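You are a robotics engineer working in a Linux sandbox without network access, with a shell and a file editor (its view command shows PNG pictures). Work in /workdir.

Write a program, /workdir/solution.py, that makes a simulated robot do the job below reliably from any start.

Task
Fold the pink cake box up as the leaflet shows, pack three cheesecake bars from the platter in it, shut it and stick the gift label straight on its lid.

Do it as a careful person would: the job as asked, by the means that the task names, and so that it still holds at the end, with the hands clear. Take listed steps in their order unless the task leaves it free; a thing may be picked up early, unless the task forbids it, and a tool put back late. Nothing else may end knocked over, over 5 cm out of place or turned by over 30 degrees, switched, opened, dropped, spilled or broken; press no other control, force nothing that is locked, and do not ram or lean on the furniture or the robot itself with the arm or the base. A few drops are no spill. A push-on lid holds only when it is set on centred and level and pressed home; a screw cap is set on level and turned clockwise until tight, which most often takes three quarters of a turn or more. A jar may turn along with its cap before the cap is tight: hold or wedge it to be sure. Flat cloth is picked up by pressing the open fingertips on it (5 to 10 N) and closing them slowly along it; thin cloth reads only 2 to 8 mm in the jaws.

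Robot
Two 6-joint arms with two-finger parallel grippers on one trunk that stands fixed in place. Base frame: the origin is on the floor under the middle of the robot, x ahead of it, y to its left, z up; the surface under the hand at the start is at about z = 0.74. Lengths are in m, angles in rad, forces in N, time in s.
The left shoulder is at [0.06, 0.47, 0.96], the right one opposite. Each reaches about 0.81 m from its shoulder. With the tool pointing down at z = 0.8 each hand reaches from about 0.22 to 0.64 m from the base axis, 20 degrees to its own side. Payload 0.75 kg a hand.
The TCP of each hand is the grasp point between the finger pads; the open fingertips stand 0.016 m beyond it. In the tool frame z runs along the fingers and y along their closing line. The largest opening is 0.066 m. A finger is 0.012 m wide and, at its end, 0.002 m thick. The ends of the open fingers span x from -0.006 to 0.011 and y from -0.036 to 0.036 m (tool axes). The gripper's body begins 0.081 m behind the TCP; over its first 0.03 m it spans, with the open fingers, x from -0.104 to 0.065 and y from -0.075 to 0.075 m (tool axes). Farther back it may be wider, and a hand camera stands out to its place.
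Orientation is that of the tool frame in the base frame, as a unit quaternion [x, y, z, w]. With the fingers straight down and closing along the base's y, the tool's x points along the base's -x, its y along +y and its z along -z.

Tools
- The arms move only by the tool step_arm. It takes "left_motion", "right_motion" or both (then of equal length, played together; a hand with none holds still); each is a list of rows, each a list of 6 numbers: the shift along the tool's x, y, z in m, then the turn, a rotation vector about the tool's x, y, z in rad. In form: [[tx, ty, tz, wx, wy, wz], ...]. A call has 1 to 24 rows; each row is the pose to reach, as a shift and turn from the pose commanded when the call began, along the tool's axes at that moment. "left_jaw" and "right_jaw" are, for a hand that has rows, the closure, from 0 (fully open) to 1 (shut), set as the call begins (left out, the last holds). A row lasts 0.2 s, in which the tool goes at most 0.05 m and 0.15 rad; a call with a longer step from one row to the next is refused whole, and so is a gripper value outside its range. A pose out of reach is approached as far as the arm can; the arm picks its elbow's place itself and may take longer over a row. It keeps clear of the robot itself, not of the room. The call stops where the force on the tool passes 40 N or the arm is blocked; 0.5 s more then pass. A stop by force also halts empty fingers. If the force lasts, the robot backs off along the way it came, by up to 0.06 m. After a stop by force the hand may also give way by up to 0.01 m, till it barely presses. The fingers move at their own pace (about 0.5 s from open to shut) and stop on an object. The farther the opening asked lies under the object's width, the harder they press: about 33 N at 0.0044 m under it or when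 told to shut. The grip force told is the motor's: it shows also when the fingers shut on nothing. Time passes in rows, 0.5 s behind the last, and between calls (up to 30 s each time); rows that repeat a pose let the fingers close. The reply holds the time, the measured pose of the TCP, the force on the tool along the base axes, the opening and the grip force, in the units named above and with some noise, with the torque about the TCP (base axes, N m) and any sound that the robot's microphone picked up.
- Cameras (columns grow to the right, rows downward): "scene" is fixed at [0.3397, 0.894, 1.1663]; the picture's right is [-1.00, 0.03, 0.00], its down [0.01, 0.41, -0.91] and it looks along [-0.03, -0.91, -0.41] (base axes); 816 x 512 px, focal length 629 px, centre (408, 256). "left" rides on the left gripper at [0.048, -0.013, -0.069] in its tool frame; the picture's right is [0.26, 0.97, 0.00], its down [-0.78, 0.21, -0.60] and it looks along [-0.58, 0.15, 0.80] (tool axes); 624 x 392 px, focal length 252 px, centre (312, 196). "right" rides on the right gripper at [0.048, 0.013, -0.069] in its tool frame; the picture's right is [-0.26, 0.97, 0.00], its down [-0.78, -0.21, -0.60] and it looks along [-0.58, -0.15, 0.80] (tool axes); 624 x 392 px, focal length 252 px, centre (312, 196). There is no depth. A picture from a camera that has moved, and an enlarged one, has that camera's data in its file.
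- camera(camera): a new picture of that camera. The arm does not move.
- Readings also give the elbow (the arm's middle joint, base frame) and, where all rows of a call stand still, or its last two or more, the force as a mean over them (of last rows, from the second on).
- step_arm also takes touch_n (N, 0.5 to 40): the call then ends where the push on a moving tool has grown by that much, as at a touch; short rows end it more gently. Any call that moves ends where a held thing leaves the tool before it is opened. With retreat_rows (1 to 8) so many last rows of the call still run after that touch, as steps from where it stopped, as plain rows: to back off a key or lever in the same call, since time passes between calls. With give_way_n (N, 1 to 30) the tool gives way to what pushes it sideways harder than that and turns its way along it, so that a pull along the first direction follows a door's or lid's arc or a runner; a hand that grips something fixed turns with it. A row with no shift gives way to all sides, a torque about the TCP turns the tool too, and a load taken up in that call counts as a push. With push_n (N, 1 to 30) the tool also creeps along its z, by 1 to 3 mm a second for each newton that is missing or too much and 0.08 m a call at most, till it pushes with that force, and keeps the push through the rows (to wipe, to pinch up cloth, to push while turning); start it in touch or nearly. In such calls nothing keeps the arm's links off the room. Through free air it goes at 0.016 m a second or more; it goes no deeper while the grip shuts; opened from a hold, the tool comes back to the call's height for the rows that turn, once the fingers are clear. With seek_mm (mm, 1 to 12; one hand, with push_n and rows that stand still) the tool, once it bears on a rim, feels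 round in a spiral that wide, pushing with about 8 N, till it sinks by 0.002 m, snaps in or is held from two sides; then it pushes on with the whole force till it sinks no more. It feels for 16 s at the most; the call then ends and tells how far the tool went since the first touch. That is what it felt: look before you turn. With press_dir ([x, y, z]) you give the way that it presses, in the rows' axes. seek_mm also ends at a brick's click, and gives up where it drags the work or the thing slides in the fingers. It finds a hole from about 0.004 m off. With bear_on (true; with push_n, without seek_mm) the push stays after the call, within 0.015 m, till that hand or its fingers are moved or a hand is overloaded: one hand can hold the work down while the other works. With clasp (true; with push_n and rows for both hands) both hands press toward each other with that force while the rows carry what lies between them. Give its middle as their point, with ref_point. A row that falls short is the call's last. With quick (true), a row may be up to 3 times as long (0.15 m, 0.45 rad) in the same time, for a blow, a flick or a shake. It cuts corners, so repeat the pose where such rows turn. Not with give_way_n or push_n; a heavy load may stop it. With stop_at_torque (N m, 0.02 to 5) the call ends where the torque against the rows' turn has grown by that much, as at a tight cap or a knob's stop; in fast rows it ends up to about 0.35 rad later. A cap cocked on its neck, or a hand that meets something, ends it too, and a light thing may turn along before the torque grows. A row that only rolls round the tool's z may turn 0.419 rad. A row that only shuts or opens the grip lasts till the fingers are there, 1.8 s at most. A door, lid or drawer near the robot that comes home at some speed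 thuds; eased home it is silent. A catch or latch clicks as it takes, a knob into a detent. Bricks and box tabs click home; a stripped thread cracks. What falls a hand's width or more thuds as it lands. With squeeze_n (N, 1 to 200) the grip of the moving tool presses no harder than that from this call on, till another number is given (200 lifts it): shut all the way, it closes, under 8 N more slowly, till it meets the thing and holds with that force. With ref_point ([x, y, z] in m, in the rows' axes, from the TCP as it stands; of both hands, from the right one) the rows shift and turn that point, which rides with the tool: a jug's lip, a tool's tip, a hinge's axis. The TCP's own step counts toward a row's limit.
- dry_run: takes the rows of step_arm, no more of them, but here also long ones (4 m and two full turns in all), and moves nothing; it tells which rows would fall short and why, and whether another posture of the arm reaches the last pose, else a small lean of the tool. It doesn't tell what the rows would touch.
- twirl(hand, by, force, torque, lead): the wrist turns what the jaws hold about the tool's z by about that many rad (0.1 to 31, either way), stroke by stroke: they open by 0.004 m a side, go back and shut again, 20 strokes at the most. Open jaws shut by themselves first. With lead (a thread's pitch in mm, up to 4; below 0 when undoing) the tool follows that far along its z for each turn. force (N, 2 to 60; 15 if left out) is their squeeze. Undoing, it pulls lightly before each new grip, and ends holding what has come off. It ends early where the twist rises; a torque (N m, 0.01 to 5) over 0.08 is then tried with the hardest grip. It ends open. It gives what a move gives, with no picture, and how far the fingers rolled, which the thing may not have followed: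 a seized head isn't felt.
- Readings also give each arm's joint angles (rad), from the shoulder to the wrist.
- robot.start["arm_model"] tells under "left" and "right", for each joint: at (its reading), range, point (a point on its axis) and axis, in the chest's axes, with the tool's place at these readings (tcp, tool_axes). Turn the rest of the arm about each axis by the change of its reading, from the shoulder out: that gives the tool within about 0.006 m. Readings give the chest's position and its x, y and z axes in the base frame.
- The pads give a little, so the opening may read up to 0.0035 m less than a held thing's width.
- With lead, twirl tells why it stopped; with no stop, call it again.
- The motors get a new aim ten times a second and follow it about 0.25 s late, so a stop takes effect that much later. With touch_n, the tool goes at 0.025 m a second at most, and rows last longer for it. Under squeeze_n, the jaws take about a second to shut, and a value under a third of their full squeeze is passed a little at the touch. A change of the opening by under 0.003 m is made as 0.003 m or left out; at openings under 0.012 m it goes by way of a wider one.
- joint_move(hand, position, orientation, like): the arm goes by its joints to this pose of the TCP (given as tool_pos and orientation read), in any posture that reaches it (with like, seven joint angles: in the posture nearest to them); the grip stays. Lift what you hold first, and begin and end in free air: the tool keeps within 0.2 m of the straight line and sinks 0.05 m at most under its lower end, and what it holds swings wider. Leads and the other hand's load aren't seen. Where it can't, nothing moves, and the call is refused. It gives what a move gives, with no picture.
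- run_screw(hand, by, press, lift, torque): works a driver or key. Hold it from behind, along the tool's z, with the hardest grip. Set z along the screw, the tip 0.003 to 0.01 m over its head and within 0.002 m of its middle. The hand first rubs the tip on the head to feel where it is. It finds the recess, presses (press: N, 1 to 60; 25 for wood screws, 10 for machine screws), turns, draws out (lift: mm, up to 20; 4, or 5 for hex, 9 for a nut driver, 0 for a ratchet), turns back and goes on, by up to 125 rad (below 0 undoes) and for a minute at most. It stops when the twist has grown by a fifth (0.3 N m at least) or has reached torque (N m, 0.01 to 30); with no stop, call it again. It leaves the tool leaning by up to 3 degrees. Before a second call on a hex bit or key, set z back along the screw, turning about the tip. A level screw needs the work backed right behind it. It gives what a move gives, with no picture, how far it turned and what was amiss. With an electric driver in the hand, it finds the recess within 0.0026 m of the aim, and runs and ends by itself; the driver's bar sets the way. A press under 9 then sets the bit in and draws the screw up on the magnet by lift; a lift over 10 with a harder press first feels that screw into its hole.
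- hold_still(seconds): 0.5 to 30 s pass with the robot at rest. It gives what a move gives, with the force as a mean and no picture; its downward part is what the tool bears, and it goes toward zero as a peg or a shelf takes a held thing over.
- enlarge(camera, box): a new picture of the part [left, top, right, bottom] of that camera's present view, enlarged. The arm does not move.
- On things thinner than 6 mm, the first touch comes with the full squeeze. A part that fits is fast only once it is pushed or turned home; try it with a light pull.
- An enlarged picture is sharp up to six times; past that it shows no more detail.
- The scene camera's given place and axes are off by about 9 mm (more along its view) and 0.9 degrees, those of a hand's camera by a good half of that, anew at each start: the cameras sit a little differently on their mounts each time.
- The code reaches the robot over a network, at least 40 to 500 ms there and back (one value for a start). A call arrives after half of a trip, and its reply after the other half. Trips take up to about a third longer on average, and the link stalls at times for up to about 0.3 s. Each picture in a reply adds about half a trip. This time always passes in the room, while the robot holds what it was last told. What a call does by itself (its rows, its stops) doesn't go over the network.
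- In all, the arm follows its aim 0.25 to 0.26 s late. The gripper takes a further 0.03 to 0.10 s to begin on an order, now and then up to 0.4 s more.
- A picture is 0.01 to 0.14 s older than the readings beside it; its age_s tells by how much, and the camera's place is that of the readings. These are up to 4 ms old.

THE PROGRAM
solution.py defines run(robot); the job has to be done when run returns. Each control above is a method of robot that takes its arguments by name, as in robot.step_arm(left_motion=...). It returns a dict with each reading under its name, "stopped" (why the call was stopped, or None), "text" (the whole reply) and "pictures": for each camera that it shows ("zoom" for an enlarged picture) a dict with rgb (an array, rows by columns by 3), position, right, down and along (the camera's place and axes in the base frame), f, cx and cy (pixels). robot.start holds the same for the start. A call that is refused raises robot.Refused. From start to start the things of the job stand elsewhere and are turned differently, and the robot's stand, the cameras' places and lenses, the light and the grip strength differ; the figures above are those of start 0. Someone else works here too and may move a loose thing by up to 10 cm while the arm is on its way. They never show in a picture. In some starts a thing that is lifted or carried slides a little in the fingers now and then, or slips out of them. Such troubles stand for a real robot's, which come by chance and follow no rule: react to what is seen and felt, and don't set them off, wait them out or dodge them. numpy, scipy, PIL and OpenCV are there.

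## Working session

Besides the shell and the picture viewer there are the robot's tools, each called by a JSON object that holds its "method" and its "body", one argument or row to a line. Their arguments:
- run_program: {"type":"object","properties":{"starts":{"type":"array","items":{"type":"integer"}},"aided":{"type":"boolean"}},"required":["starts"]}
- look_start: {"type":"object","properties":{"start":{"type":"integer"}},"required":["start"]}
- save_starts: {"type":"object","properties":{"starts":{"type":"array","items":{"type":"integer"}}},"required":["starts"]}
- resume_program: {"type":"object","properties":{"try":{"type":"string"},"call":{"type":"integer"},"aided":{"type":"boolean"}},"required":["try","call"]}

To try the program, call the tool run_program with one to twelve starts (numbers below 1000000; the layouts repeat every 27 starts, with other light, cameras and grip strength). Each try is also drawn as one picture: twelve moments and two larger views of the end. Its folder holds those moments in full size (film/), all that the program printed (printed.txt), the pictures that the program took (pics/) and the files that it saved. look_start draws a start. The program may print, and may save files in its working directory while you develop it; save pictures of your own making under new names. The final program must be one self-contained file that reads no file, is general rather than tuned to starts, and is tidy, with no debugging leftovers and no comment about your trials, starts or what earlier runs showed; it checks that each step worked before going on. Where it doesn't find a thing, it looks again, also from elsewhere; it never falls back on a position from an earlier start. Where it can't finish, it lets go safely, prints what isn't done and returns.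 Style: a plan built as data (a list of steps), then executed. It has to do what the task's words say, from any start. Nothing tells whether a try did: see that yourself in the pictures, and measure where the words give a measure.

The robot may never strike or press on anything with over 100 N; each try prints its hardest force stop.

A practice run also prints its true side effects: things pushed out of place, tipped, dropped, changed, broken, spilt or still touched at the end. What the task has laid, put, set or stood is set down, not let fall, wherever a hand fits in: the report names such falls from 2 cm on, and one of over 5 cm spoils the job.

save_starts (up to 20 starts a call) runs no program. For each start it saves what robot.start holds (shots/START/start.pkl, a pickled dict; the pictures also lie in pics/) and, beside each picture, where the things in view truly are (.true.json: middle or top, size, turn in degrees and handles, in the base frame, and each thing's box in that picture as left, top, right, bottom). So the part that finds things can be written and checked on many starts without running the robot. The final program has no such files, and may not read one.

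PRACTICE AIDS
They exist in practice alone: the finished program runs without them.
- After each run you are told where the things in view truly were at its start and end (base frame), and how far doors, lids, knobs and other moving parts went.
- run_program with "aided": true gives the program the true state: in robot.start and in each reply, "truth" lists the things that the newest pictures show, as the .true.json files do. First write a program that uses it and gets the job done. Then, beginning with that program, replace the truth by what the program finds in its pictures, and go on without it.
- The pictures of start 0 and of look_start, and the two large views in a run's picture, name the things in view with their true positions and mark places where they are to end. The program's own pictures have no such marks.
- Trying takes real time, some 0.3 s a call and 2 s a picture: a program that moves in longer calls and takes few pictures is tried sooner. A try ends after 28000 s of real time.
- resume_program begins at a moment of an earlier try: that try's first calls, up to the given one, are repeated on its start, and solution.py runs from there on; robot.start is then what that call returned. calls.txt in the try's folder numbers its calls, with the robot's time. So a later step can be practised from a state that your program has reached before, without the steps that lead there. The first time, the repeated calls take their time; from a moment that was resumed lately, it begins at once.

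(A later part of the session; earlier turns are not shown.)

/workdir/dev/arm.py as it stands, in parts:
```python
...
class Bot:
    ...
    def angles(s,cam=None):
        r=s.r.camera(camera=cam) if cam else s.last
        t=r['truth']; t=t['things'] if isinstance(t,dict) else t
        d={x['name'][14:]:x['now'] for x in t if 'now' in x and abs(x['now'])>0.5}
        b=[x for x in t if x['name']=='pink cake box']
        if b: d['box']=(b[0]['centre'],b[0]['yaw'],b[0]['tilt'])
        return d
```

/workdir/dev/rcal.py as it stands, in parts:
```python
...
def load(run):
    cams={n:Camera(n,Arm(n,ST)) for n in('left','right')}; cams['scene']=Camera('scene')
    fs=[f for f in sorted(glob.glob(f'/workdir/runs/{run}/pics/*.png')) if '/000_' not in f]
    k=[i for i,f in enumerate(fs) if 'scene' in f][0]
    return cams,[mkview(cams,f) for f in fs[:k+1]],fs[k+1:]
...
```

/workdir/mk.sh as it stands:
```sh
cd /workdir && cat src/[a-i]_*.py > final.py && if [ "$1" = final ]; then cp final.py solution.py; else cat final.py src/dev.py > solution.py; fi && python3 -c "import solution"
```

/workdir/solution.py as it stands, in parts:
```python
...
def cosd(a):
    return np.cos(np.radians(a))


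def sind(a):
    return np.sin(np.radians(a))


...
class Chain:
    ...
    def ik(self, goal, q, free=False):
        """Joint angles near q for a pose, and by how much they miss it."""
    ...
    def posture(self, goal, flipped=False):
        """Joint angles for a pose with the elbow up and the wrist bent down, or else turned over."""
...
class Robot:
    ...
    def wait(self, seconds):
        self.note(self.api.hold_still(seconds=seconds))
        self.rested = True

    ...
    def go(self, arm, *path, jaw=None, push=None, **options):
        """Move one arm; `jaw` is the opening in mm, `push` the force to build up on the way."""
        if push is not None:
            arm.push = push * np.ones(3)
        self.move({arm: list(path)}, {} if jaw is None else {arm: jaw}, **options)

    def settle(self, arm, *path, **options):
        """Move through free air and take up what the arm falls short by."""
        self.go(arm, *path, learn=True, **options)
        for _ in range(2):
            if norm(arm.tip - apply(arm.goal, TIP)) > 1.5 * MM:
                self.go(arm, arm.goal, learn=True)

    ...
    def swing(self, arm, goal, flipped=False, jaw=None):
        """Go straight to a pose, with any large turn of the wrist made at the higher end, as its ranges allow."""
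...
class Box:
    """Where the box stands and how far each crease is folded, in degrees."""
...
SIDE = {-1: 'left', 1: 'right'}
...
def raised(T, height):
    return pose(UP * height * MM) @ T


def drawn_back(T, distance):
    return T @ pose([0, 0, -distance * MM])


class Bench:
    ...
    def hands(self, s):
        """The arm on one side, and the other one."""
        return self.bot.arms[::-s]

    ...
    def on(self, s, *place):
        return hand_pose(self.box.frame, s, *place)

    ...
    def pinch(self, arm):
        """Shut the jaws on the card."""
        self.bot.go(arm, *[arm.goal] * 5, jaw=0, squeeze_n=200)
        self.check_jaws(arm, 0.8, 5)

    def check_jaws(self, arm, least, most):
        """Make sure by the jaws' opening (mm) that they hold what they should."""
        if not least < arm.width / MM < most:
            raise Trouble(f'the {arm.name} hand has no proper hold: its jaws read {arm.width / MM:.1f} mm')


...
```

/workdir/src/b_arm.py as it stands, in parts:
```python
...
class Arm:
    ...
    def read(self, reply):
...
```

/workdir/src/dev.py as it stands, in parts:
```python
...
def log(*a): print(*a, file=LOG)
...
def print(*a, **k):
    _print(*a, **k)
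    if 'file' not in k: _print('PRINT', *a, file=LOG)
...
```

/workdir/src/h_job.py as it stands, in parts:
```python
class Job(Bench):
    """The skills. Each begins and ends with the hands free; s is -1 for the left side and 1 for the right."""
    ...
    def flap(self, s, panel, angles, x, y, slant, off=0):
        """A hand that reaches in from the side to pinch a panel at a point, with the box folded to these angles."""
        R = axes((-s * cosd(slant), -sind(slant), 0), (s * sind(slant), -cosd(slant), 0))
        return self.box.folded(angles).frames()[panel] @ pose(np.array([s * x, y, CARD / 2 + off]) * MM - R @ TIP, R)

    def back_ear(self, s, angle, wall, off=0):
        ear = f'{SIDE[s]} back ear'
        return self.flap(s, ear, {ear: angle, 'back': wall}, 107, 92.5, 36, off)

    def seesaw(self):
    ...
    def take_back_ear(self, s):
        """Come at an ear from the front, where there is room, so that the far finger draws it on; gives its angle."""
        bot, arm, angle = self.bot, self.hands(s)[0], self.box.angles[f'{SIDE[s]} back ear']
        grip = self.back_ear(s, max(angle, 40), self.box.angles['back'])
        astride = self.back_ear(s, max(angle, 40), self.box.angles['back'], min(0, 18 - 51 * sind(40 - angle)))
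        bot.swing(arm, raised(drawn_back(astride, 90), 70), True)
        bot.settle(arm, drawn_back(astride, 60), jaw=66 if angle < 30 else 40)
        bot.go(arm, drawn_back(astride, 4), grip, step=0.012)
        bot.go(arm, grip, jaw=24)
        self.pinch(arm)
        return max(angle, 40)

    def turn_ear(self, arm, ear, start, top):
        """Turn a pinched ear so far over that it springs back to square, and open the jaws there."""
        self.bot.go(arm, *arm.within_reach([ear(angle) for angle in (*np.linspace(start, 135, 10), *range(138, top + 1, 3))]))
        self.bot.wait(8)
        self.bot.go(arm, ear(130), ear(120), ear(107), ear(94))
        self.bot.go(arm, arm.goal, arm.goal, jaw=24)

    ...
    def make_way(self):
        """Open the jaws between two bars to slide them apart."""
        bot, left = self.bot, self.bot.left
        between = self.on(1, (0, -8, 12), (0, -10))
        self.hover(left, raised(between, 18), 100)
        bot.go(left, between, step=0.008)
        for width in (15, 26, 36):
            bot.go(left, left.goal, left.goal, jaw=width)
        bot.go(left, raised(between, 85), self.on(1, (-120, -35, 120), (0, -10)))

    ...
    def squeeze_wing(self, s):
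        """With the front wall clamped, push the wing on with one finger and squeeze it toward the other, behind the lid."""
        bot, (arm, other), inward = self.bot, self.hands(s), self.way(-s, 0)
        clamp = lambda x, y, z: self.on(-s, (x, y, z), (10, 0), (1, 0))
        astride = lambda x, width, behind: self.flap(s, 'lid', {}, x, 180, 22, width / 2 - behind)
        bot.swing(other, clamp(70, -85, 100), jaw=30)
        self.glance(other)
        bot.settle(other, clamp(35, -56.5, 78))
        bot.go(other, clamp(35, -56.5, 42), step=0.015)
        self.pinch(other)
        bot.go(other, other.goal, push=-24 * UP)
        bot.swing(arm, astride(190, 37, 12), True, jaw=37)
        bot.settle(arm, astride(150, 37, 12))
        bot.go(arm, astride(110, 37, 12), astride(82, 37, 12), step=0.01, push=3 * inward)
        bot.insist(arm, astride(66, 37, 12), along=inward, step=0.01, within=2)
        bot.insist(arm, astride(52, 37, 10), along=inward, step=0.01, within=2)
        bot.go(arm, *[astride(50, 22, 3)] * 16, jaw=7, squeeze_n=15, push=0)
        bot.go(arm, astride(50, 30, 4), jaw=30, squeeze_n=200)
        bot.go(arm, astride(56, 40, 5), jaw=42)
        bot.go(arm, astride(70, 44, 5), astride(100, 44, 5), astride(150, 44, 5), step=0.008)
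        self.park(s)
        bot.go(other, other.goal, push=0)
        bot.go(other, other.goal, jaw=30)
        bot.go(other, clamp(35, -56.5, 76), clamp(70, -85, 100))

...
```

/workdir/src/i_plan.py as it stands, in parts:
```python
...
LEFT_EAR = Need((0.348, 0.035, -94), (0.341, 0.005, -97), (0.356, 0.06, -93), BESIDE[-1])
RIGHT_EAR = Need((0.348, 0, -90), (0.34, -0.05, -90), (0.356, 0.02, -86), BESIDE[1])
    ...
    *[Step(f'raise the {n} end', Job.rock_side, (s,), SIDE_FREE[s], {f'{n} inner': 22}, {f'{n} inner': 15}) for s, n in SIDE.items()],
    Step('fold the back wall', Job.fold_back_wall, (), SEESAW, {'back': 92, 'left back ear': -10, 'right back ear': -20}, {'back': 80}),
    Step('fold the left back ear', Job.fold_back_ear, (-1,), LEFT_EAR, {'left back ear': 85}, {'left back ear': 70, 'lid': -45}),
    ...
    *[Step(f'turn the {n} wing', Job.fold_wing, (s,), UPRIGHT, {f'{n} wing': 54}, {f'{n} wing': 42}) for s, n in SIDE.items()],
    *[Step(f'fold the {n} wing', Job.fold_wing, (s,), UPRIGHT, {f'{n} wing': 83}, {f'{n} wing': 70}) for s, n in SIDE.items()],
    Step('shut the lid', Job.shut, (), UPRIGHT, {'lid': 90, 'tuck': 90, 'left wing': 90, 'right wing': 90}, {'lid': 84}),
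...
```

View /tmp/m.png

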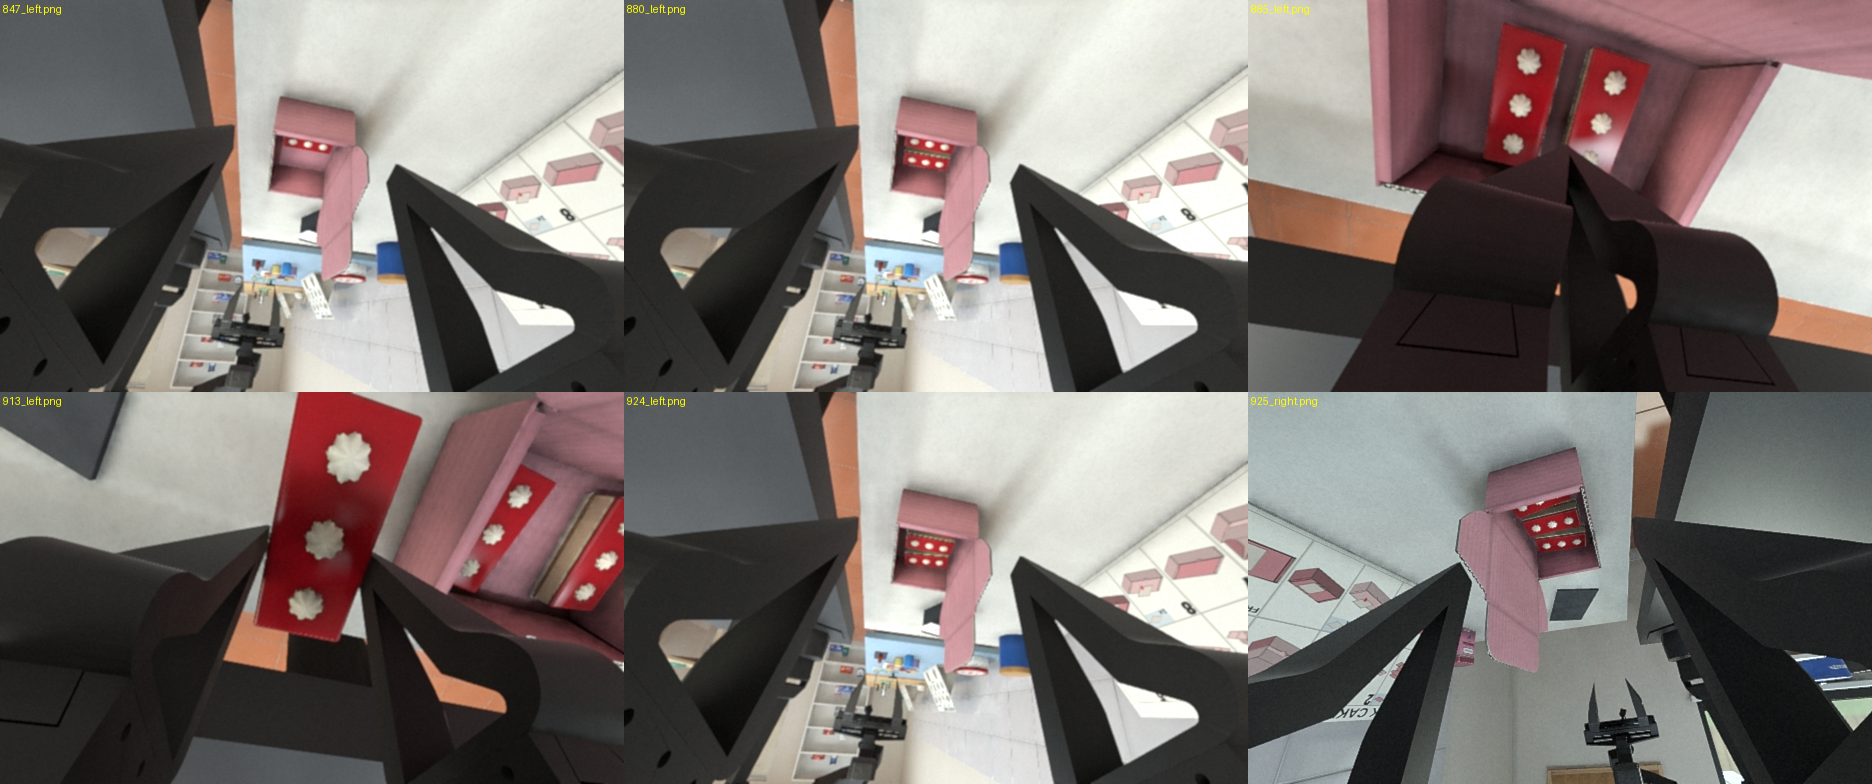

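```bash
cd /workdir; for d in runs/0[89]*_start* runs/100_*; do f=$d/log.txt; grep -q 'next 23:' $f 2>/dev/null || continue; echo $(basename $d) $(grep 'squeeze_wing' $f | grep -E ' w(7|8|9|1[0-9]|2[0-8])\.[0-9]( |$)' | grep -o ' [LR]\[[^]]*\] F\[[^]]*\] w[0-9.]*' | sed 's/F\[[^]]*\]//' | tr -s ' ' | tr '\n' ';') '|' $(grep 'next 22:' $f | grep -o 'LW=[0-9]*') '|' $(grep 'next 23:' $f | grep -o '[LR]W=[0-9]*') '|' $(grep -c 'shut:.*<carry' $f) $(grep '^END\|next 24' $f | head -1 | grep -o '[LR]W=[0-9]*\|lid=[0-9]*'); done | cut -c1-260 | tail -42
```

```text
084_start10 L[-51.1 53.6 125.7] w17.3; R[ 49.5 53.6 126.6] w18.7; | LW=83 | LW=82 RW=81 | 22 lid=91 LW=89 RW=89
084_start11 L[-48.7 48.4 128.6] w17.5; R[ 49.3 50.9 126.9] w14.9; | LW=80 | LW=80 RW=82 | 43 lid=91 LW=89 RW=89
084_start4 L[-49.9 58.8 124.7] w14.0; R[ 49. 59.7 130.7] w14.3; | LW=85 | LW=85 RW=82 | 22 lid=91 LW=89 RW=89
084_start5 L[-50.6 58.2 124.7] w16.1; R[ 51.2 54. 125.4] w16.2; | LW=83 | LW=82 RW=83 | 22 lid=91 LW=89 RW=89
084_start6 L[-50.4 50.9 125.5] w13.4; R[ 50.8 48.3 126.1] w17.0; | LW=85 | LW=84 RW=80 | 26 lid=91 LW=89 RW=89
084_start7 L[-50.3 51.2 124.7] w14.9; R[ 51.1 49.7 130.4] w17.0; | LW=86 | LW=84 RW=84 | 22 lid=91 LW=89 RW=89
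084_start8 L[-49.6 58. 125.2] w15.1; R[ 50.3 55.4 126.2] w15.5; | LW=88 | LW=85 RW=84 | 22 lid=91 LW=89 RW=89
089_start29 L[-49.7 52.8 129.8] w17.3; R[ 49.4 54.8 126.3] w16.0; | LW=81 | LW=80 RW=82 | 18 lid=91 LW=89 RW=89
089_start31 L[-51.2 51.4 124.6] w15.5; R[ 49.4 50.6 126.8] w10.6; | LW=86 | LW=84 RW=88 | 75
089_start33 L[-49.6 52.4 125.2] w18.6; R[ 49.5 51.2 130.3] w17.5; | LW=83 | LW=81 RW=81 | 22 lid=91 LW=89 RW=89
089_start36 L[-49.4 52.2 125.8] w16.8; R[ 50.2 51.5 126.3] w7.6; | LW=84 | LW=82 RW=87 | 22 lid=91 LW=89 RW=89
089_start37 L[-51. 51.8 126.2] w16.0; R[ 49.5 51.9 126.5] w7.5; | LW=84 | LW=81 RW=87 | 18 lid=91 LW=89 RW=89
089_start38 L[-48.9 49.5 126. ] w12.7; R[ 50.5 49. 125.6] w16.1; | LW=83 | LW=83 RW=81 | 22 lid=91 LW=89 RW=89
089_start39 L[-48.8 49.1 126.4] w16.6; R[ 49.3 46.2 126.5] w17.3; | LW=81 | LW=81 RW=80 | 21 lid=91 LW=89 RW=89
089_start40 L[-49.9 54.1 125.8] w15.6; R[ 50. 51.9 124.7] w15.6; | LW=86 | LW=85 RW=85 | 20 lid=91 LW=89 RW=89
091_start31 L[-48.6 49.9 128.6] w16.2; R[ 50.3 50.4 126.8] w15.8; | LW=83 | LW=83 RW=86 | 22 lid=91 LW=89 RW=89
091_start59 L[-51.1 51.1 127.1] w17.9; R[ 48.4 51.1 126.8] w13.1; | LW=82 | LW=82 RW=86 | 34 lid=91 LW=89 RW=89
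091_start60 L[-51. 50. 127.8] w16.9; R[ 49.3 49.4 126.6] w16.4; | LW=82 | LW=82 RW=82 | 22 lid=91 LW=89 RW=89
091_start62 L[-51.3 51.8 122.6] w17.0; R[ 51.3 49.3 125.6] w16.3; | LW=84 | LW=82 RW=85 | 18 lid=91 LW=89 RW=89
091_start63 L[-48.3 48.6 127.6] w16.6; R[ 49.5 49.6 126.6] w16.5; | LW=81 | LW=80 RW=81 | 26 lid=91 LW=89 RW=89
091_start64 L[-51.6 51.7 124.3] w12.0; R[ 50.1 49.4 126.6] w19.6; | LW=87 | LW=85 RW=81 | 21 lid=91 LW=89 RW=89
091_start65 L[-50.8 47.5 125.5] w18.7; R[ 48.7 49.5 129.1] w18.0; | LW=77 | LW=77 RW=79 | 18 lid=91 LW=89 RW=89
094_start27 L[-50.1 51.9 123.7] w16.2; R[ 48.4 52.5 126.1] w15.2; | LW=85 | LW=83 RW=81 | 22 lid=91 LW=89 RW=89
094_start30 L[-49.3 49.6 123.9] w12.4; R[ 51.5 49.4 126.2] w14.7; | LW=85 | LW=84 RW=84 | 18 lid=91 LW=89 RW=89
094_start61 L[-52. 49.3 126. ] w11.6; R[ 50.9 50.5 123.5] w8.3; | LW=85 | LW=82 RW=87 | 18 lid=91 LW=89 RW=89
094_start64 L[-51.4 49.3 125. ] w16.8; R[ 49.1 49.3 127.2] w14.0; | LW=84 | LW=82 RW=86 | 26 lid=91 LW=89 RW=89
094_start87 L[-49. 47.3 125.3] w13.2; R[ 50.8 49.7 126.6] w7.4; | LW=84 | LW=81 RW=86 | 22 lid=91 LW=89 RW=89
094_start89 L[-50.9 51.3 129.8] w7.5; R[ 49.7 51. 125.7] w7.8; | LW=87 | LW=81 RW=87 | 20 lid=91 LW=89 RW=89
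094_start90 L[-49.2 50.8 124.7] w14.0; R[ 50.4 49.4 124.4] w15.0; | LW=87 | LW=84 RW=85 | 18 lid=91 LW=89 RW=89
094_start92 L[-50.8 50.2 126.7] w14.7; R[ 50. 48.7 126.6] w17.2; | LW=81 | LW=79 RW=79 | 22
094_start94 L[-49.9 49.9 129.3] w9.0; R[ 49.9 49.8 128.5] w16.8; | LW=87 | LW=85 RW=80 | 18 lid=91 LW=89 RW=89
100_start111 L[-50.5 52.8 125.6] w7.7; L[-50.5 52.7 124.9] w7.7; R[ 50.4 49.3 126.3] w7.9; R[ 50.4 48.8 126.2] w7.9; | LW=101 | LW=83 RW=100 | 36 lid=92 LW=89 RW=97
100_start113 L[-50.9 52.8 125.2] w7.7; L[-51. 52.3 125.1] w7.7; R[ 50.6 50.5 125.4] w7.7; | LW=100 | LW=81 RW=94 | 18 lid=91 LW=89 RW=94
100_start114 L[-50. 50.3 123.8] w7.2; R[ 50.5 51. 127.1] w7.6; | LW=93 | LW=82 RW=94 | 22 lid=91 LW=89 RW=94
100_start116 L[-50.8 48.2 123.7] w7.2; | LW=95 | LW=81 RW=95 | 22 lid=91 LW=89 RW=94
100_start117 L[-49.5 48.2 127.8] w7.4; R[ 49.5 50.3 125.4] w7.4; | LW=95 | LW=84 RW=94 | 21 lid=91 LW=90 RW=94
100_start118 L[-50.2 49.1 126.3] w7.6; R[ 50.7 51.4 123.8] w8.0; R[ 50.7 50.8 123.6] w8.0; | LW=95 | LW=82 RW=101 | 40 lid=92 LW=89 RW=98
100_start121 L[-51.9 52.4 128.3] w12.1; L[-52.1 52. 127.8] w7.7; R[ 50.8 51.1 125.6] w7.0; R[ 52.4 51.4 123.8] w7.4; | LW=101 | LW=85 RW=101 | 39 lid=92 LW=90 RW=97
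100_start56 L[-52.8 53.3 124.6] w7.8; R[ 49.9 48.5 126. ] w7.6; | LW=102 | LW=87 RW=97 | 22 lid=91 LW=89 RW=95
100_start93 L[-49.6 49. 128.2] w7.4; R[ 51. 52.3 125.4] w7.6; | LW=97 | LW=84 RW=97 | 18 lid=91 LW=89 RW=94
```

```bash
cd /workdir; cat > /tmp/bars.py <<'E'
import re,sys,glob,numpy as np
for d in sorted(glob.glob('/workdir/runs/'+sys.argv[1])):
    try: t=open(d+'/log.txt').read()
    except: continue
    if 'next 17:' not in t: continue
    part=t.split('next 17:')[1]
    x,y,yaw=map(float,re.search(r'\| ([-\d.]+) ([-\d.]+) ([-\d]+) tilt',part).groups())
    m=re.search(r'BARS .*?\] (\[\(\[.*)',part)
    bars=eval(m.group(1)); c,s=np.cos(np.radians(yaw)),np.sin(np.radians(yaw)); o=[]
    for p,a in bars:
        u,v=(p[0]-x)*1000,(p[1]-y)*1000
        X,Y=c*u+s*v,-s*u+c*v
        r=(a-yaw-90+90)%180-90
        if abs(X)<90: o.append('x%.0f y%.0f turn%.0f out%.0f in%.0f'%(X,Y,r,abs(X)+20+43*abs(np.sin(np.radians(r))),abs(X)-20-43*abs(np.sin(np.radians(r)))))
    print(d[-14:],o)
E
python3 /tmp/bars.py '100*'; python3 /tmp/bars.py '09[0-5]*'
```

```text
s/100_start111 ['x-47 y1 turn-7 out72 in22', 'x47 y4 turn7 out72 in22']
s/100_start113 ['x-50 y8 turn-9 out77 in23', 'x42 y10 turn9 out69 in15']
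s/100_start114 ['x-49 y9 turn-11 out77 in21', 'x44 y5 turn8 out70 in18']
s/100_start116 ['x-42 y9 turn-6 out66 in18', 'x45 y10 turn8 out71 in19']
s/100_start117 ['x-49 y2 turn-10 out77 in22', 'x44 y2 turn4 out67 in21']
s/100_start118 ['x-42 y6 turn-8 out68 in16', 'x46 y5 turn7 out71 in21']
s/100_start121 ['x-46 y5 turn-7 out72 in21', 'x48 y9 turn8 out74 in22']
ns/100_start56 ['x-49 y3 turn-6 out74 in25', 'x42 y5 turn7 out67 in17']
ns/100_start93 ['x-45 y7 turn-9 out71 in18', 'x47 y9 turn8 out72 in21']
ns/091_start31 ['x-45 y6 turn-11 out73 in17', 'x46 y5 turn8 out72 in20']
ns/091_start59 ['x-47 y9 turn-13 out77 in17', 'x44 y7 turn6 out68 in19']
ns/091_start60 ['x-50 y5 turn-8 out76 in24', 'x47 y8 turn9 out74 in20']
ns/091_start62 ['x-44 y6 turn-8 out70 in18', 'x45 y9 turn6 out70 in21']
ns/091_start63 ['x-48 y-3 turn-5 out72 in24', 'x46 y2 turn6 out70 in21']
ns/091_start64 ['x-49 y4 turn-8 out75 in23', 'x43 y8 turn6 out68 in19']
ns/091_start65 ['x-46 y7 turn-9 out73 in19', 'x45 y7 turn10 out73 in18']
ns/094_start27 ['x-46 y10 turn-12 out75 in17', 'x46 y9 turn10 out73 in18']
ns/094_start30 ['x-50 y3 turn-7 out75 in25', 'x45 y3 turn7 out70 in20']
ns/094_start61 ['x-46 y5 turn-7 out71 in21', 'x44 y8 turn8 out70 in18']
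ns/094_start64 ['x-46 y8 turn-9 out73 in19', 'x46 y6 turn8 out72 in20']
ns/094_start87 ['x-47 y4 turn-7 out72 in22', 'x42 y5 turn9 out69 in15']
ns/094_start89 ['x-44 y6 turn-8 out70 in18', 'x44 y7 turn6 out69 in20']
ns/094_start90 ['x-46 y3 turn-8 out72 in20', 'x45 y5 turn6 out69 in21']
ns/094_start92 ['x-50 y6 turn-7 out75 in25', 'x43 y10 turn9 out69 in16']
ns/094_start94 ['x-47 y6 turn-7 out73 in22', 'x47 y4 turn8 out73 in21']
```

```bash
cd /workdir; python3 - <<'E'
import sys
sys.path.insert(0,'dev'); from sub import sub
sub('src/h_job.py',
('''    def back_ear(self, s, angle, wall, off=0):
        ear = f'{SIDE[s]} back ear'
        return self.flap(s, ear, {ear: angle, 'back': wall}, 107, 92.5, 36, off)
''','''    def back_ear(self, s, angle, wall, radius=17, off=0):
        ear = f'{SIDE[s]} back ear'
        return self.flap(s, ear, {ear: angle, 'back': wall}, 90 + radius, 92.5, 36, off)
'''),
('''        """Come at an ear from the front, where there is room, so that the far finger draws it on; gives its angle."""
        bot, arm, angle = self.bot, self.hands(s)[0], self.box.angles[f'{SIDE[s]} back ear']
        grip = self.back_ear(s, max(angle, 40), self.box.angles['back'])
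        astride = self.back_ear(s, max(angle, 40), self.box.angles['back'], min(0, 18 - 51 * sind(40 - angle)))
        bot.swing(arm, raised(drawn_back(astride, 90), 70), True)
        bot.settle(arm, drawn_back(astride, 60), jaw=66 if angle < 30 else 40)
        bot.go(arm, drawn_back(astride, 4), grip, step=0.012)
        bot.go(arm, grip, jaw=24)
        self.pinch(arm)
        return max(angle, 40)
''','''        """Come at an ear from the front, where there is room, and draw it on with the far finger, which follows
        the arc of its edge. Gives the angle at which it is pinched."""
        bot, arm, angle = self.bot, self.hands(s)[0], self.box.angles[f'{SIDE[s]} back ear']
        start = max(angle, 40)
        grip = lambda radius, off=0: self.back_ear(s, start, self.box.angles['back'], radius, min(off, 0))
        radius, behind = np.clip(51 * cosd(start - angle) - 12, 9, 17), 51 * sind(start - angle)
        bot.swing(arm, raised(drawn_back(grip(17, 20 - behind), 90), 70), True)
        bot.settle(arm, drawn_back(grip(17, 20 - behind), 60), jaw=66 if angle < 30 else 40)
        bot.go(arm, grip(radius, 20 - behind), grip(radius, 31 - behind), grip(28), step=0.012)
        bot.go(arm, grip(34), grip(34), grip(17), jaw=24, step=0.012)
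        self.pinch(arm)
        return start
'''),
('''        self.bot.wait(8)
        self.bot.go(arm, ear(130)''','''        self.bot.wait(8)
        self.check_jaws(arm, 0.8, 5)
        self.bot.go(arm, ear(130)'''),
("between = self.on(1, (0, -8, 12), (0, -10))","between = self.on(1, (0, -1, 12), (0, -13))"),
("*[astride(50, 22, 3)] * 16, jaw=7,","*[astride(50, 22, 3)] * 14, jaw=15,"),
)
sub('src/i_plan.py',("'right back ear': -20}","'right back ear': -21}"),("{f'{n} wing': 83}","{f'{n} wing': 86}"))
E
grep -n 'back_ear(' src/h_job.py; sh mk.sh; cat > /tmp/reach.py <<'E'
import pickle,sys,os
sys.path.insert(0,'/workdir'); os.chdir('/tmp')
from solution import *
import glob
class A: pass
api=A(); api.start=pickle.load(open(sorted(glob.glob('/workdir/shots/*/start.pkl'))[0],'rb'))
job=Job(api)
for s,need in ((-1,LEFT_EAR),(1,RIGHT_EAR)):
  arm=job.hands(s)[0]
  for X in (need.low[0]-.004,need.high[0]+.004):
   for Y in (need.low[1],need.high[1]):
    for yaw in (need.low[2]-2,need.high[2]+2):
     job.box=Box(X,Y,yaw,{'back':88}); o=[]
     for angle in ((-16,) if s<0 else (-26,-14)):
      grip=lambda r,off=0: job.back_ear(s,40,88,r,min(off,0))
      r,b=np.clip(51*cosd(40-angle)-12,9,17),51*sind(40-angle)
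      path=[raised(drawn_back(grip(17,20-b),90),70),drawn_back(grip(17,20-b),60),grip(r,20-b),grip(r,31-b),grip(28),grip(34),grip(17)]
      q,m=arm.chain.posture(path[0],True); row=[]
      for T in path:
        q,m=arm.chain.ik(T,q); mar=np.abs(arm.chain.range.T-q).min(0)
        row.append('%.0f/%d:%.2f'%(m*1000,mar.argmin(),mar.min()))
      o.append(' '.join(row))
     print(s,round(X,3),Y,yaw,' | '.join(o))
job.box=Box(.335,0,-90)
for X in (.33,.37):
  for Y in (-.035,.035):
    job.box=Box(X,Y,-90); 
    for T in (job.on(1,(0,-1,12),(0,-13)),raised(job.on(1,(0,-1,12),(0,-13)),88)):
        q,m=job.bot.left.chain.posture(T); print(X,Y,round(m*1000,1),q.round(2))
E
python3 /tmp/reach.py; grep -n 'w[0-9.]* *$' runs/100_start93/log.txt | grep 'turn_ear' | head -20; sed -n '/^LOOK 387/,/^LOOK 416/p' runs/100_start121/log.txt | cut -c1-170 | grep -v 'came\|join\|park\|hover'
```

```text
57:    def back_ear(self, s, angle, wall, radius=17, off=0):
66:        y, z, ear = -56.5 - 45 * cosd(front), 45 * sind(front), self.back_ear(-1, 20, 0)
88:        ear = lambda wall: self.back_ear(-1, np.clip((90 - wall) / 2, -22, 28), wall)
97:            self.take_back_ear(-1)
109:        bot.go(left, ear(130), ear(120), ear(108), self.back_ear(-1, -3, 92), push=-3 * UP)
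113:    def take_back_ear(self, s):
118:        grip = lambda radius, off=0: self.back_ear(s, start, self.box.angles['back'], radius, min(off, 0))
135:    def fold_back_ear(self, s):
137:        ear = lambda angle: self.back_ear(s, angle, 90)
139:        self.turn_ear(arm, ear, self.take_back_ear(s), 144)
-1 0.337 0.005 -99 0/2:0.77 0/2:0.82 0/1:0.65 0/1:0.65 0/1:0.68 0/1:0.69 0/1:0.66
-1 0.337 0.005 -91 0/2:0.66 0/2:0.71 0/1:0.68 0/1:0.69 0/1:0.71 0/1:0.71 0/1:0.69
-1 0.337 0.06 -99 0/2:0.68 0/2:0.72 0/1:0.69 0/1:0.70 0/1:0.72 0/1:0.73 0/1:0.71
-1 0.337 0.06 -91 0/2:0.56 0/2:0.59 0/1:0.73 0/1:0.73 0/2:0.71 0/2:0.69 0/1:0.74
-1 0.36 0.005 -99 0/2:0.85 0/1:0.80 0/1:0.62 0/1:0.63 0/1:0.65 0/1:0.66 0/1:0.63
-1 0.36 0.005 -91 0/2:0.73 0/2:0.78 0/1:0.66 0/1:0.66 0/1:0.68 0/1:0.69 0/1:0.67
-1 0.36 0.06 -99 0/2:0.76 0/2:0.79 0/1:0.66 0/1:0.67 0/1:0.70 0/1:0.70 0/1:0.68
-1 0.36 0.06 -91 0/2:0.63 0/2:0.67 0/1:0.70 0/1:0.71 0/1:0.73 0/1:0.74 0/1:0.72
1 0.336 -0.05 -92 0/2:0.54 0/2:0.58 0/1:0.72 0/1:0.73 0/2:0.71 0/2:0.69 0/1:0.74 | 0/2:0.54 0/2:0.57 0/1:0.73 0/1:0.74 0/2:0.71 0/2:0.69 0/1:0.74
1 0.336 -0.05 -84 0/2:0.65 0/2:0.69 0/1:0.69 0/1:0.69 0/1:0.73 0/1:0.74 0/1:0.71 | 0/2:0.65 0/2:0.68 0/1:0.70 0/1:0.71 0/1:0.73 0/1:0.74 0/1:0.71
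1 0.336 0.02 -92 0/5:0.16 1/5:0.00 1/3:0.00 9/3:0.00 22/3:0.00 23/3:0.00 21/3:0.00 | 0/3:0.08 3/3:0.00 5/3:0.00 13/3:0.00 22/3:0.00 23/3:0.00 21/3:0.00
1 0.336 0.02 -84 0/2:0.79 0/1:0.83 0/1:0.62 0/1:0.63 0/1:0.67 0/1:0.67 0/1:0.65 | 0/2:0.78 0/1:0.83 0/1:0.64 0/1:0.64 0/1:0.67 0/1:0.67 0/1:0.65
1 0.36 -0.05 -92 0/2:0.61 0/2:0.65 0/1:0.70 0/1:0.70 0/1:0.73 0/1:0.74 0/1:0.72 | 0/2:0.61 0/2:0.65 0/1:0.71 0/1:0.71 0/1:0.73 0/1:0.74 0/1:0.72
1 0.36 -0.05 -84 0/2:0.73 0/2:0.77 0/1:0.66 0/1:0.67 0/1:0.70 0/1:0.71 0/1:0.69 | 0/2:0.72 0/2:0.76 0/1:0.67 0/1:0.68 0/1:0.70 0/1:0.71 0/1:0.69
1 0.36 0.02 -92 0/5:0.38 0/5:0.06 0/5:0.05 0/5:0.02 7/3:0.00 7/3:0.00 6/3:0.00 | 0/5:0.32 0/5:0.04 0/5:0.03 0/5:0.00 7/3:0.00 7/3:0.00 6/3:0.00
1 0.36 0.02 -84 0/2:0.86 0/1:0.79 0/1:0.59 0/1:0.60 0/1:0.64 0/1:0.65 0/1:0.62 | 0/2:0.85 0/1:0.80 0/1:0.61 0/1:0.62 0/1:0.64 0/1:0.65 0/1:0.62
0.33 -0.035 0.0 [ 1.17  0.94  1.07 -0.24  1.05 -1.87]
0.33 -0.035 0.0 [ 1.17  0.81  1.01 -0.22  1.24 -1.91]
0.33 0.035 0.0 [ 1.11  0.74  1.48 -0.27  0.84 -1.86]
0.33 0.035 0.0 [ 1.11  0.58  1.43 -0.24  1.04 -1.92]
0.37 -0.035 0.0 [ 1.1   1.01  0.92 -0.23  1.11 -1.95]
0.37 -0.035 0.0 [ 1.1   0.89  0.86 -0.21  1.3  -1.99]
0.37 0.035 0.0 [ 1.04  0.79  1.37 -0.26  0.88 -1.95]
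0.37 0.035 0.0 [ 1.04  0.64  1.32 -0.22  1.07 -2.01]
394:  354 step turn_ear:1279<fold_back_ear:1288 L[-70.5  40.2  36. ] F[ 1 -1  1] w2.2
395:  355 hold turn_ear:1280<fold_back_ear:1288 R[145.1 -28.    3. ] F[-2  1 23] w0.0
396:  356 step turn_ear:1281<fold_back_ear:1288 L[-86.6  34.2  35.1] F[ 3 -2 -1] w2.0
397:  357 step turn_ear:1282<fold_back_ear:1288 L[-91.2  40.   36.3] F[ 2  1 -2] w24.0
469:  422 step turn_ear:1279<fold_back_ear:1288 R[72.3 41.7 35. ] F[ 0 -2  1] w2.0
470:  423 hold turn_ear:1280<fold_back_ear:1288 L[-145.9  -25.8    2.7] F[ 1  2 25] w0.0
471:  424 step turn_ear:1281<fold_back_ear:1288 R[86.8 35.7 36. ] F[-1 -3  0] w2.0
472:  425 step turn_ear:1282<fold_back_ear:1288 R[91.6 41.8 36.1] F[-2  1 -2] w24.0
564:  507 step turn_ear:1279<fold_front_ear:1322 L[-76.2 -26.4  41.3] F[-1  0  0] w2.0
565:  508 step turn_ear:1279<fold_front_ear:1322 L[-62.5 -55.   41.7] F[ 2  4 -1] w2.0
566:  509 hold turn_ear:1280<fold_front_ear:1322 R[145.1 -28.8   3. ] F[-1 -1 23] w0.0
567:  510 step turn_ear:1281<fold_front_ear:1322 L[-86.6 -27.5  40.5] F[ 2 -1  2] w2.0
568:  511 step turn_ear:1282<fold_front_ear:1322 L[-90.4 -21.5  39.9] F[ 3  0 -1] w24.0
597:  537 step turn_ear:1279<fold_front_ear:1322 R[ 74.  -25.7  41.7] F[-1  1 -1] w2.0
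598:  538 step turn_ear:1279<fold_front_ear:1322 R[ 58.1 -58.5  41.8] F[-2  5 -2] w2.0
599:  539 hold turn_ear:1280<fold_front_ear:1322 L[-144.7  -28.     2.9] F[ 1  0 23] w0.0
600:  540 step turn_ear:1281<fold_front_ear:1322 R[ 84.8 -29.9  40.5] F[ 0 -2  2] w2.0
601:  541 step turn_ear:1282<fold_front_ear:1322 R[ 88.6 -24.6  40.6] F[-2  1 -2] w24.0
LOOK 387 5376/0.97 cpu 1.0 err [1.  3.3 0.8]  || F=30 B=88 LBE=84 LI=23 RBE=-19 RI=22 | 0.343 0.000 -92 tilt 0
  390 hold has_moved:1059<glance:1066
  396 step hold:1080<fold_back_ear:1287 L[-144.1  -24.     6.8] F[0 0 1] w0.0
  397 step hold:1081<fold_back_ear:1287 L[-145.8  -25.3    2.7] F[ 1 -1 19] w0.0
LIFT left 1.5
  398 step take_back_ear:1270<fold_back_ear:1288 R[173.7  21.7 163.8] F[ 1 -1  0] w66.0
  399 step take_back_ear:1271<fold_back_ear:1288 R[155.3  37.2  76.1] F[ 1 -1  1] w66.0
  400 step take_back_ear:1271<fold_back_ear:1288 R[155.2  38.1  74.2] F[ 2 -1  1] w66.0
  401 step take_back_ear:1271<fold_back_ear:1288 R[154.4  37.9  74.7] F[0 0 1] w66.0
PRINT fold the right back ear: the right arm cannot reach [ 0.382 -0.109  0.79 ]
  403 step withdraw:990<carry_out:1686 R[155.4  35.3  71.2] F[0 0 1] w66.0
  404 step withdraw:991<carry_out:1686 R[191.8   6.6 119.4] F[-1  0 -2] w66.0
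  405 step withdraw:992<carry_out:1686 R[191.6   7.2 130.3] F[ 0  1 -2] w66.0
  407 step withdraw:990<carry_out:1686 L[-147.1  -25.7    3.1] F[-2 -2  5] w0.0
  408 step withdraw:991<carry_out:1686 L[-148.2  -33.2   71.8] F[ 0  0 -2] w0.0
  409 step withdraw:992<carry_out:1686 L[-147.5  -32.8  130.3] F[-1  0 -1] w0.0
  413 hold look:1046<carry_out:1689
LOOK 416 5338/0.98 5337/0.98 cpu 3.9 err [1.9 3.4 0.8]  || F=30 B=88 LBE=84 LI=23 RBE=-19 RI=22 | 0.342 0.001 -92 tilt 0
```

```bash
cd /workdir; sed -n 60,133p src/a_kin.py; cat src/f_room.py | sed -n 1,100p
```

```text
def sind(a):
    return np.sin(np.radians(a))


def wrap(degrees, period=360):
    return (degrees + period / 2) % period - period / 2


JOINTS = [0, 1, 3, 4, 5, 6]


class Chain:
    """Kinematics of one arm."""

    def __init__(self, model, chest):
        self.at = np.array(model['at'])[JOINTS]
        self.range = np.array(model['range'])[JOINTS]
        self.points = apply(chest, np.array(model['point'])[JOINTS])
        self.axes = np.array([unit(chest[:3, :3] @ model['axis'][j]) for j in JOINTS])
        R = Rotation.from_matrix(np.array(model['tool_axes']).T).as_matrix()
        self.tool = chest @ pose(model['tcp'], R)

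    def forward(self, q):
        """Tool pose and Jacobian."""
        T, points, lines = np.eye(4), [], []
        for p, a, angle in zip(self.points, self.axes, q - self.at):
            points.append(apply(T, p))
            lines.append(T[:3, :3] @ a)
            R = turn(a * angle)
            T = T @ pose(p - R @ p, R)
        T = T @ self.tool
        lines = np.array(lines)
        return T, np.vstack([np.cross(lines, T[:3, 3] - points).T, lines.T])

    def fk(self, q):
        return self.forward(q)[0]

    def ik(self, goal, q, free=False):
        """Joint angles near q for a pose, and by how much they miss it."""
        for _ in range(40):
            T, J = self.forward(q)
            miss = np.r_[goal[:3, 3] - T[:3, 3], turn_of(goal[:3, :3] @ T[:3, :3].T)]
            if np.abs(miss).max() < 1e-5:
                break
            step = np.linalg.solve(J.T @ J + 1e-5 * np.eye(6), J.T @ miss)
            q = q + step * min(1, 0.4 / np.abs(step).max())
            q = q if free else np.clip(q, *self.range.T)
        return q, norm(miss[:3]) + 0.1 * norm(miss[3:])

    def place(self, point, q):
        """The same wrist angles, with the first three joints set to bring the tool to a point."""
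        for _ in range(12):
            T, J = self.forward(q)
            A = J[:3, :3]
            q = q + np.r_[np.linalg.solve(A.T @ A + 1e-3 * np.eye(3), A.T @ (point - T[:3, 3])), 0, 0, 0]
        return np.clip(q, *self.range.T)

    def stages(self, start, q_start, end, q_end):
        """Joint angles that take the tool along a line while the wrist goes evenly from one posture to another."""
        count = int(np.ceil(max(norm(end - start) / 0.08, np.abs(q_end - q_start)[3:].max() / 0.5) - 1e-6))
        return [self.place(start + t * (end - start), q_start + t * (q_end - q_start)) for t in np.linspace(0, 1, count + 1)[1:]]

    def posture(self, goal, flipped=False):
        """Joint angles for a pose with the elbow up and the wrist bent down, or else turned over."""
        out = goal[:3, 3] - 0.2 * goal[:3, 2] - self.points[1]
        q = np.array([np.arctan2(out[1], out[0]) * self.axes[0, 2], 0.4, 1.2, 0, 1.4, 0])
        T, J = self.forward(q)
        level = turn(np.cross(goal[:3, 2], T[:3, 2])) @ goal[:3, 0]
        q[5] = np.arctan2(level @ T[:3, 1], level @ T[:3, 0]) * (J[3:, 5] @ T[:3, 2])
        q = self.ik(goal, q, free=True)[0]
        if flipped:
            q[3:] = q[3] + np.pi, -q[4], q[5] + np.pi
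        return self.ik(goal, np.clip(wrap(q, 2 * np.pi), *self.range.T))


class Room:
    """What stands round the box, as upright blocks: a frame, half the length and width, and two heights."""

    def __init__(self):
        self.blocks = {'robot': [(np.eye(4), (0.165, 1), 0.02, 0.125), (np.eye(4), (0.085, 1), -1, 1)]}

    def note_leaflet(self, foot):
        self.blocks['leaflet'] = [(foot @ pose([0.2, 0, 0]), (0.2, 0.3), -1, 0.1)]

    def note_label(self, label):
        self.blocks['feeder'] = [(label @ pose([0, 0.038, 0]), (0.06, 0.06), -1, 0.085), (label, LABEL / 2 * MM, 0.06, 0.085)]

    def note_bars(self, bars):
        self.blocks['platter'] = [(bar, (0.058, 0.045), -1, 0.045) for bar in bars]

    def clearance(self, points):
        """The least level distance from the blocks of each set of points."""
        gaps, height = [], points[..., 2] - TABLE
        for frame, half, low, high in sum(self.blocks.values(), []):
            x, y = np.moveaxis(np.abs((points[..., :2] - frame[:2, 3]) @ frame[:2, :2]) - half, -1, 0)
            gap = np.hypot(np.maximum(x, 0), np.maximum(y, 0)) + np.minimum(np.maximum(x, y), 0)
            gaps.append(np.where((height > low) & (height < high), gap, 1).min(-1))
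        return np.min(gaps, axis=0)

    def station(self, box, need):
        """Where the box is best put for a step, or None if it stands well enough."""
        places = np.stack(np.meshgrid(*map(np.linspace, need.low, need.high, (13, 15, 9))), -1).reshape(-1, 3)
        places = np.vstack([places, [*box.place[:2], -90 + wrap(box.place[2] + 90)]])
        gaps = np.minimum(self.clearance(placed(np.vstack([bulk(box), np.array(need.hands) * MM]), places)), 0.02)
        best = (gaps + 3 * np.minimum(gaps - 0.005, 0) - 0.12 * norm((places - need.best) * LEVER, axis=1))[:-1].argmax()
        within = (np.abs(places[-1] - np.clip(places[-1], need.low, need.high)) < (0.007, 0.007, 2)).all()
        return None if within and gaps[-1] > min(gaps[best] - 0.006, 0.008) else places[best]

    def route(self, box, goal):
        """Frames that lead the box to a place, turning it the way round that keeps it the clearest."""
        side = np.arange(-12, 13) * 0.01
        offsets = np.stack(np.meshgrid(side, side, [0], indexing='ij'), -1)[:, :, 0]
        gaps = self.clearance(plane(slice(-0.2, 1, 0.005), slice(-0.8, 0.8, 0.005), TABLE)[:, :, None])
        points, sweep, routes = bulk(box), wrap(goal[2] - box.place[2]), []
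        for sweep in [sweep] + [sweep - 360 * np.sign(sweep)] * int(abs(sweep) > 100):
            end = np.r_[goal[:2], box.place[2] + sweep]
            line = np.linspace(box.place, end, 3 + int(norm((end - box.place) * LEVER) / 0.012))
            totals = [1e9 * norm(offsets, axis=2)]
            for place in line[1:]:
                cells = (placed(points, place + offsets.reshape(-1, 3))[..., 1::-1] + (0.8, 0.2)) / 0.005
                crowding = np.maximum(0.02 - sample(gaps, cells).min(1), 0).reshape(totals[0].shape)
                totals.append(minimum_filter(totals[-1], 3) + 1 + (crowding / 0.003) ** 2 + (norm(offsets, axis=2) / 0.05) ** 2)
            way = [offsets[12, 12]]
            for total in totals[-2::-1]:
                near = np.abs(offsets - way[0]).max(2) < 0.015
                way.insert(0, offsets[near][total[near].argmin()])
            way[1:-1] = gaussian_filter1d(np.array(way), 1, axis=0)[1:-1]
            routes.append((totals[-1][12, 12], line + way))
        return [Box(*place).frame for place in min(routes, key=lambda route: route[0])[1]]

    def grips(self, box, route):
        """Two spots on the flat card by which the left and the right hand can drag it farthest along a route,
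        and the number of the route's frames that they are good for."""
        spots = flat_spots(box)
        tips = np.array([apply(frame, spots) for frame in route])
        x, y = tips[..., 0], tips[..., 1]
        free = (self.clearance(tips[:, :, None] + UPRIGHT_HAND) > 0.012) & (x > 0.27)
        left, right = (free & (np.hypot(x - 0.06, y + s * 0.47) < 0.58) for s in (-1, 1))
        apart = y[:, :, None] - y[:, None]
        count = np.logical_and.accumulate(left[:, :, None] & right[:, None] & (apart > 0.18)).sum(0)
        worth = count + np.minimum(apart[0], 0.3) - 0.5 * norm(spots[:, None] + spots[None], axis=2)
        pair = np.unravel_index(worth.argmax(), worth.shape)
        return spots[list(pair)] / MM, count[pair]


LEVER = np.array([1, 1, 0.003])  # metres that the box's rim goes with each of x, y and yaw
UPRIGHT_HAND = np.array([(x, y * s, z) for x, y, z in ((-25, 30, 40), (25, 30, 40), (-26, 75, 78), (22, 75, 78), (-77, 25, 78),
                                                       (104, 21, 101)) for s in (-1, 1)]) * MM


def placed(points, places):
    """Points of the box, for the box at each of these places."""
    x, y, yaw = np.moveaxis(places, -1, 0)[..., None]
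    u, v, w = points.T
    return np.stack(np.broadcast_arrays(x + u * cosd(yaw) - v * sind(yaw), y + u * sind(yaw) + v * cosd(yaw), TABLE + w), -1)


def bulk(box):
    """Points on the edges of the box as it is folded, in its own frame."""
    return apply(inv(box.frame), box.edges()[0][::4])


def flat_spots(box):
    """Spots well within the panels that lie on the table, and away from those that are raised."""
    frames, edges = box.frames(), apply(inv(box.frame), box.edges()[0])
    mask = np.zeros((600, 600), np.uint8)
    for name, panel in PANELS.items():
        if frames[name][2, 2] > cosd(10):
            cv2.fillPoly(mask, [np.round(panel[3]).astype(np.int32) + 300], 1)
    inner = cv2.erode(cv2.dilate(mask, disc(5)), disc(45))
    spots = np.array([(x, y, 0) for x in range(-195, 196, 15) for y in range(-90, 271, 15) if inner[y + 300, x + 300]]) * MM
    raised = edges[edges[:, 2] > 0.012]
    return spots[(norm(spots[:, None, :2] - raised[:, :2], axis=2) > 0.025 + 0.8 * raised[:, 2]).all(1)]
```

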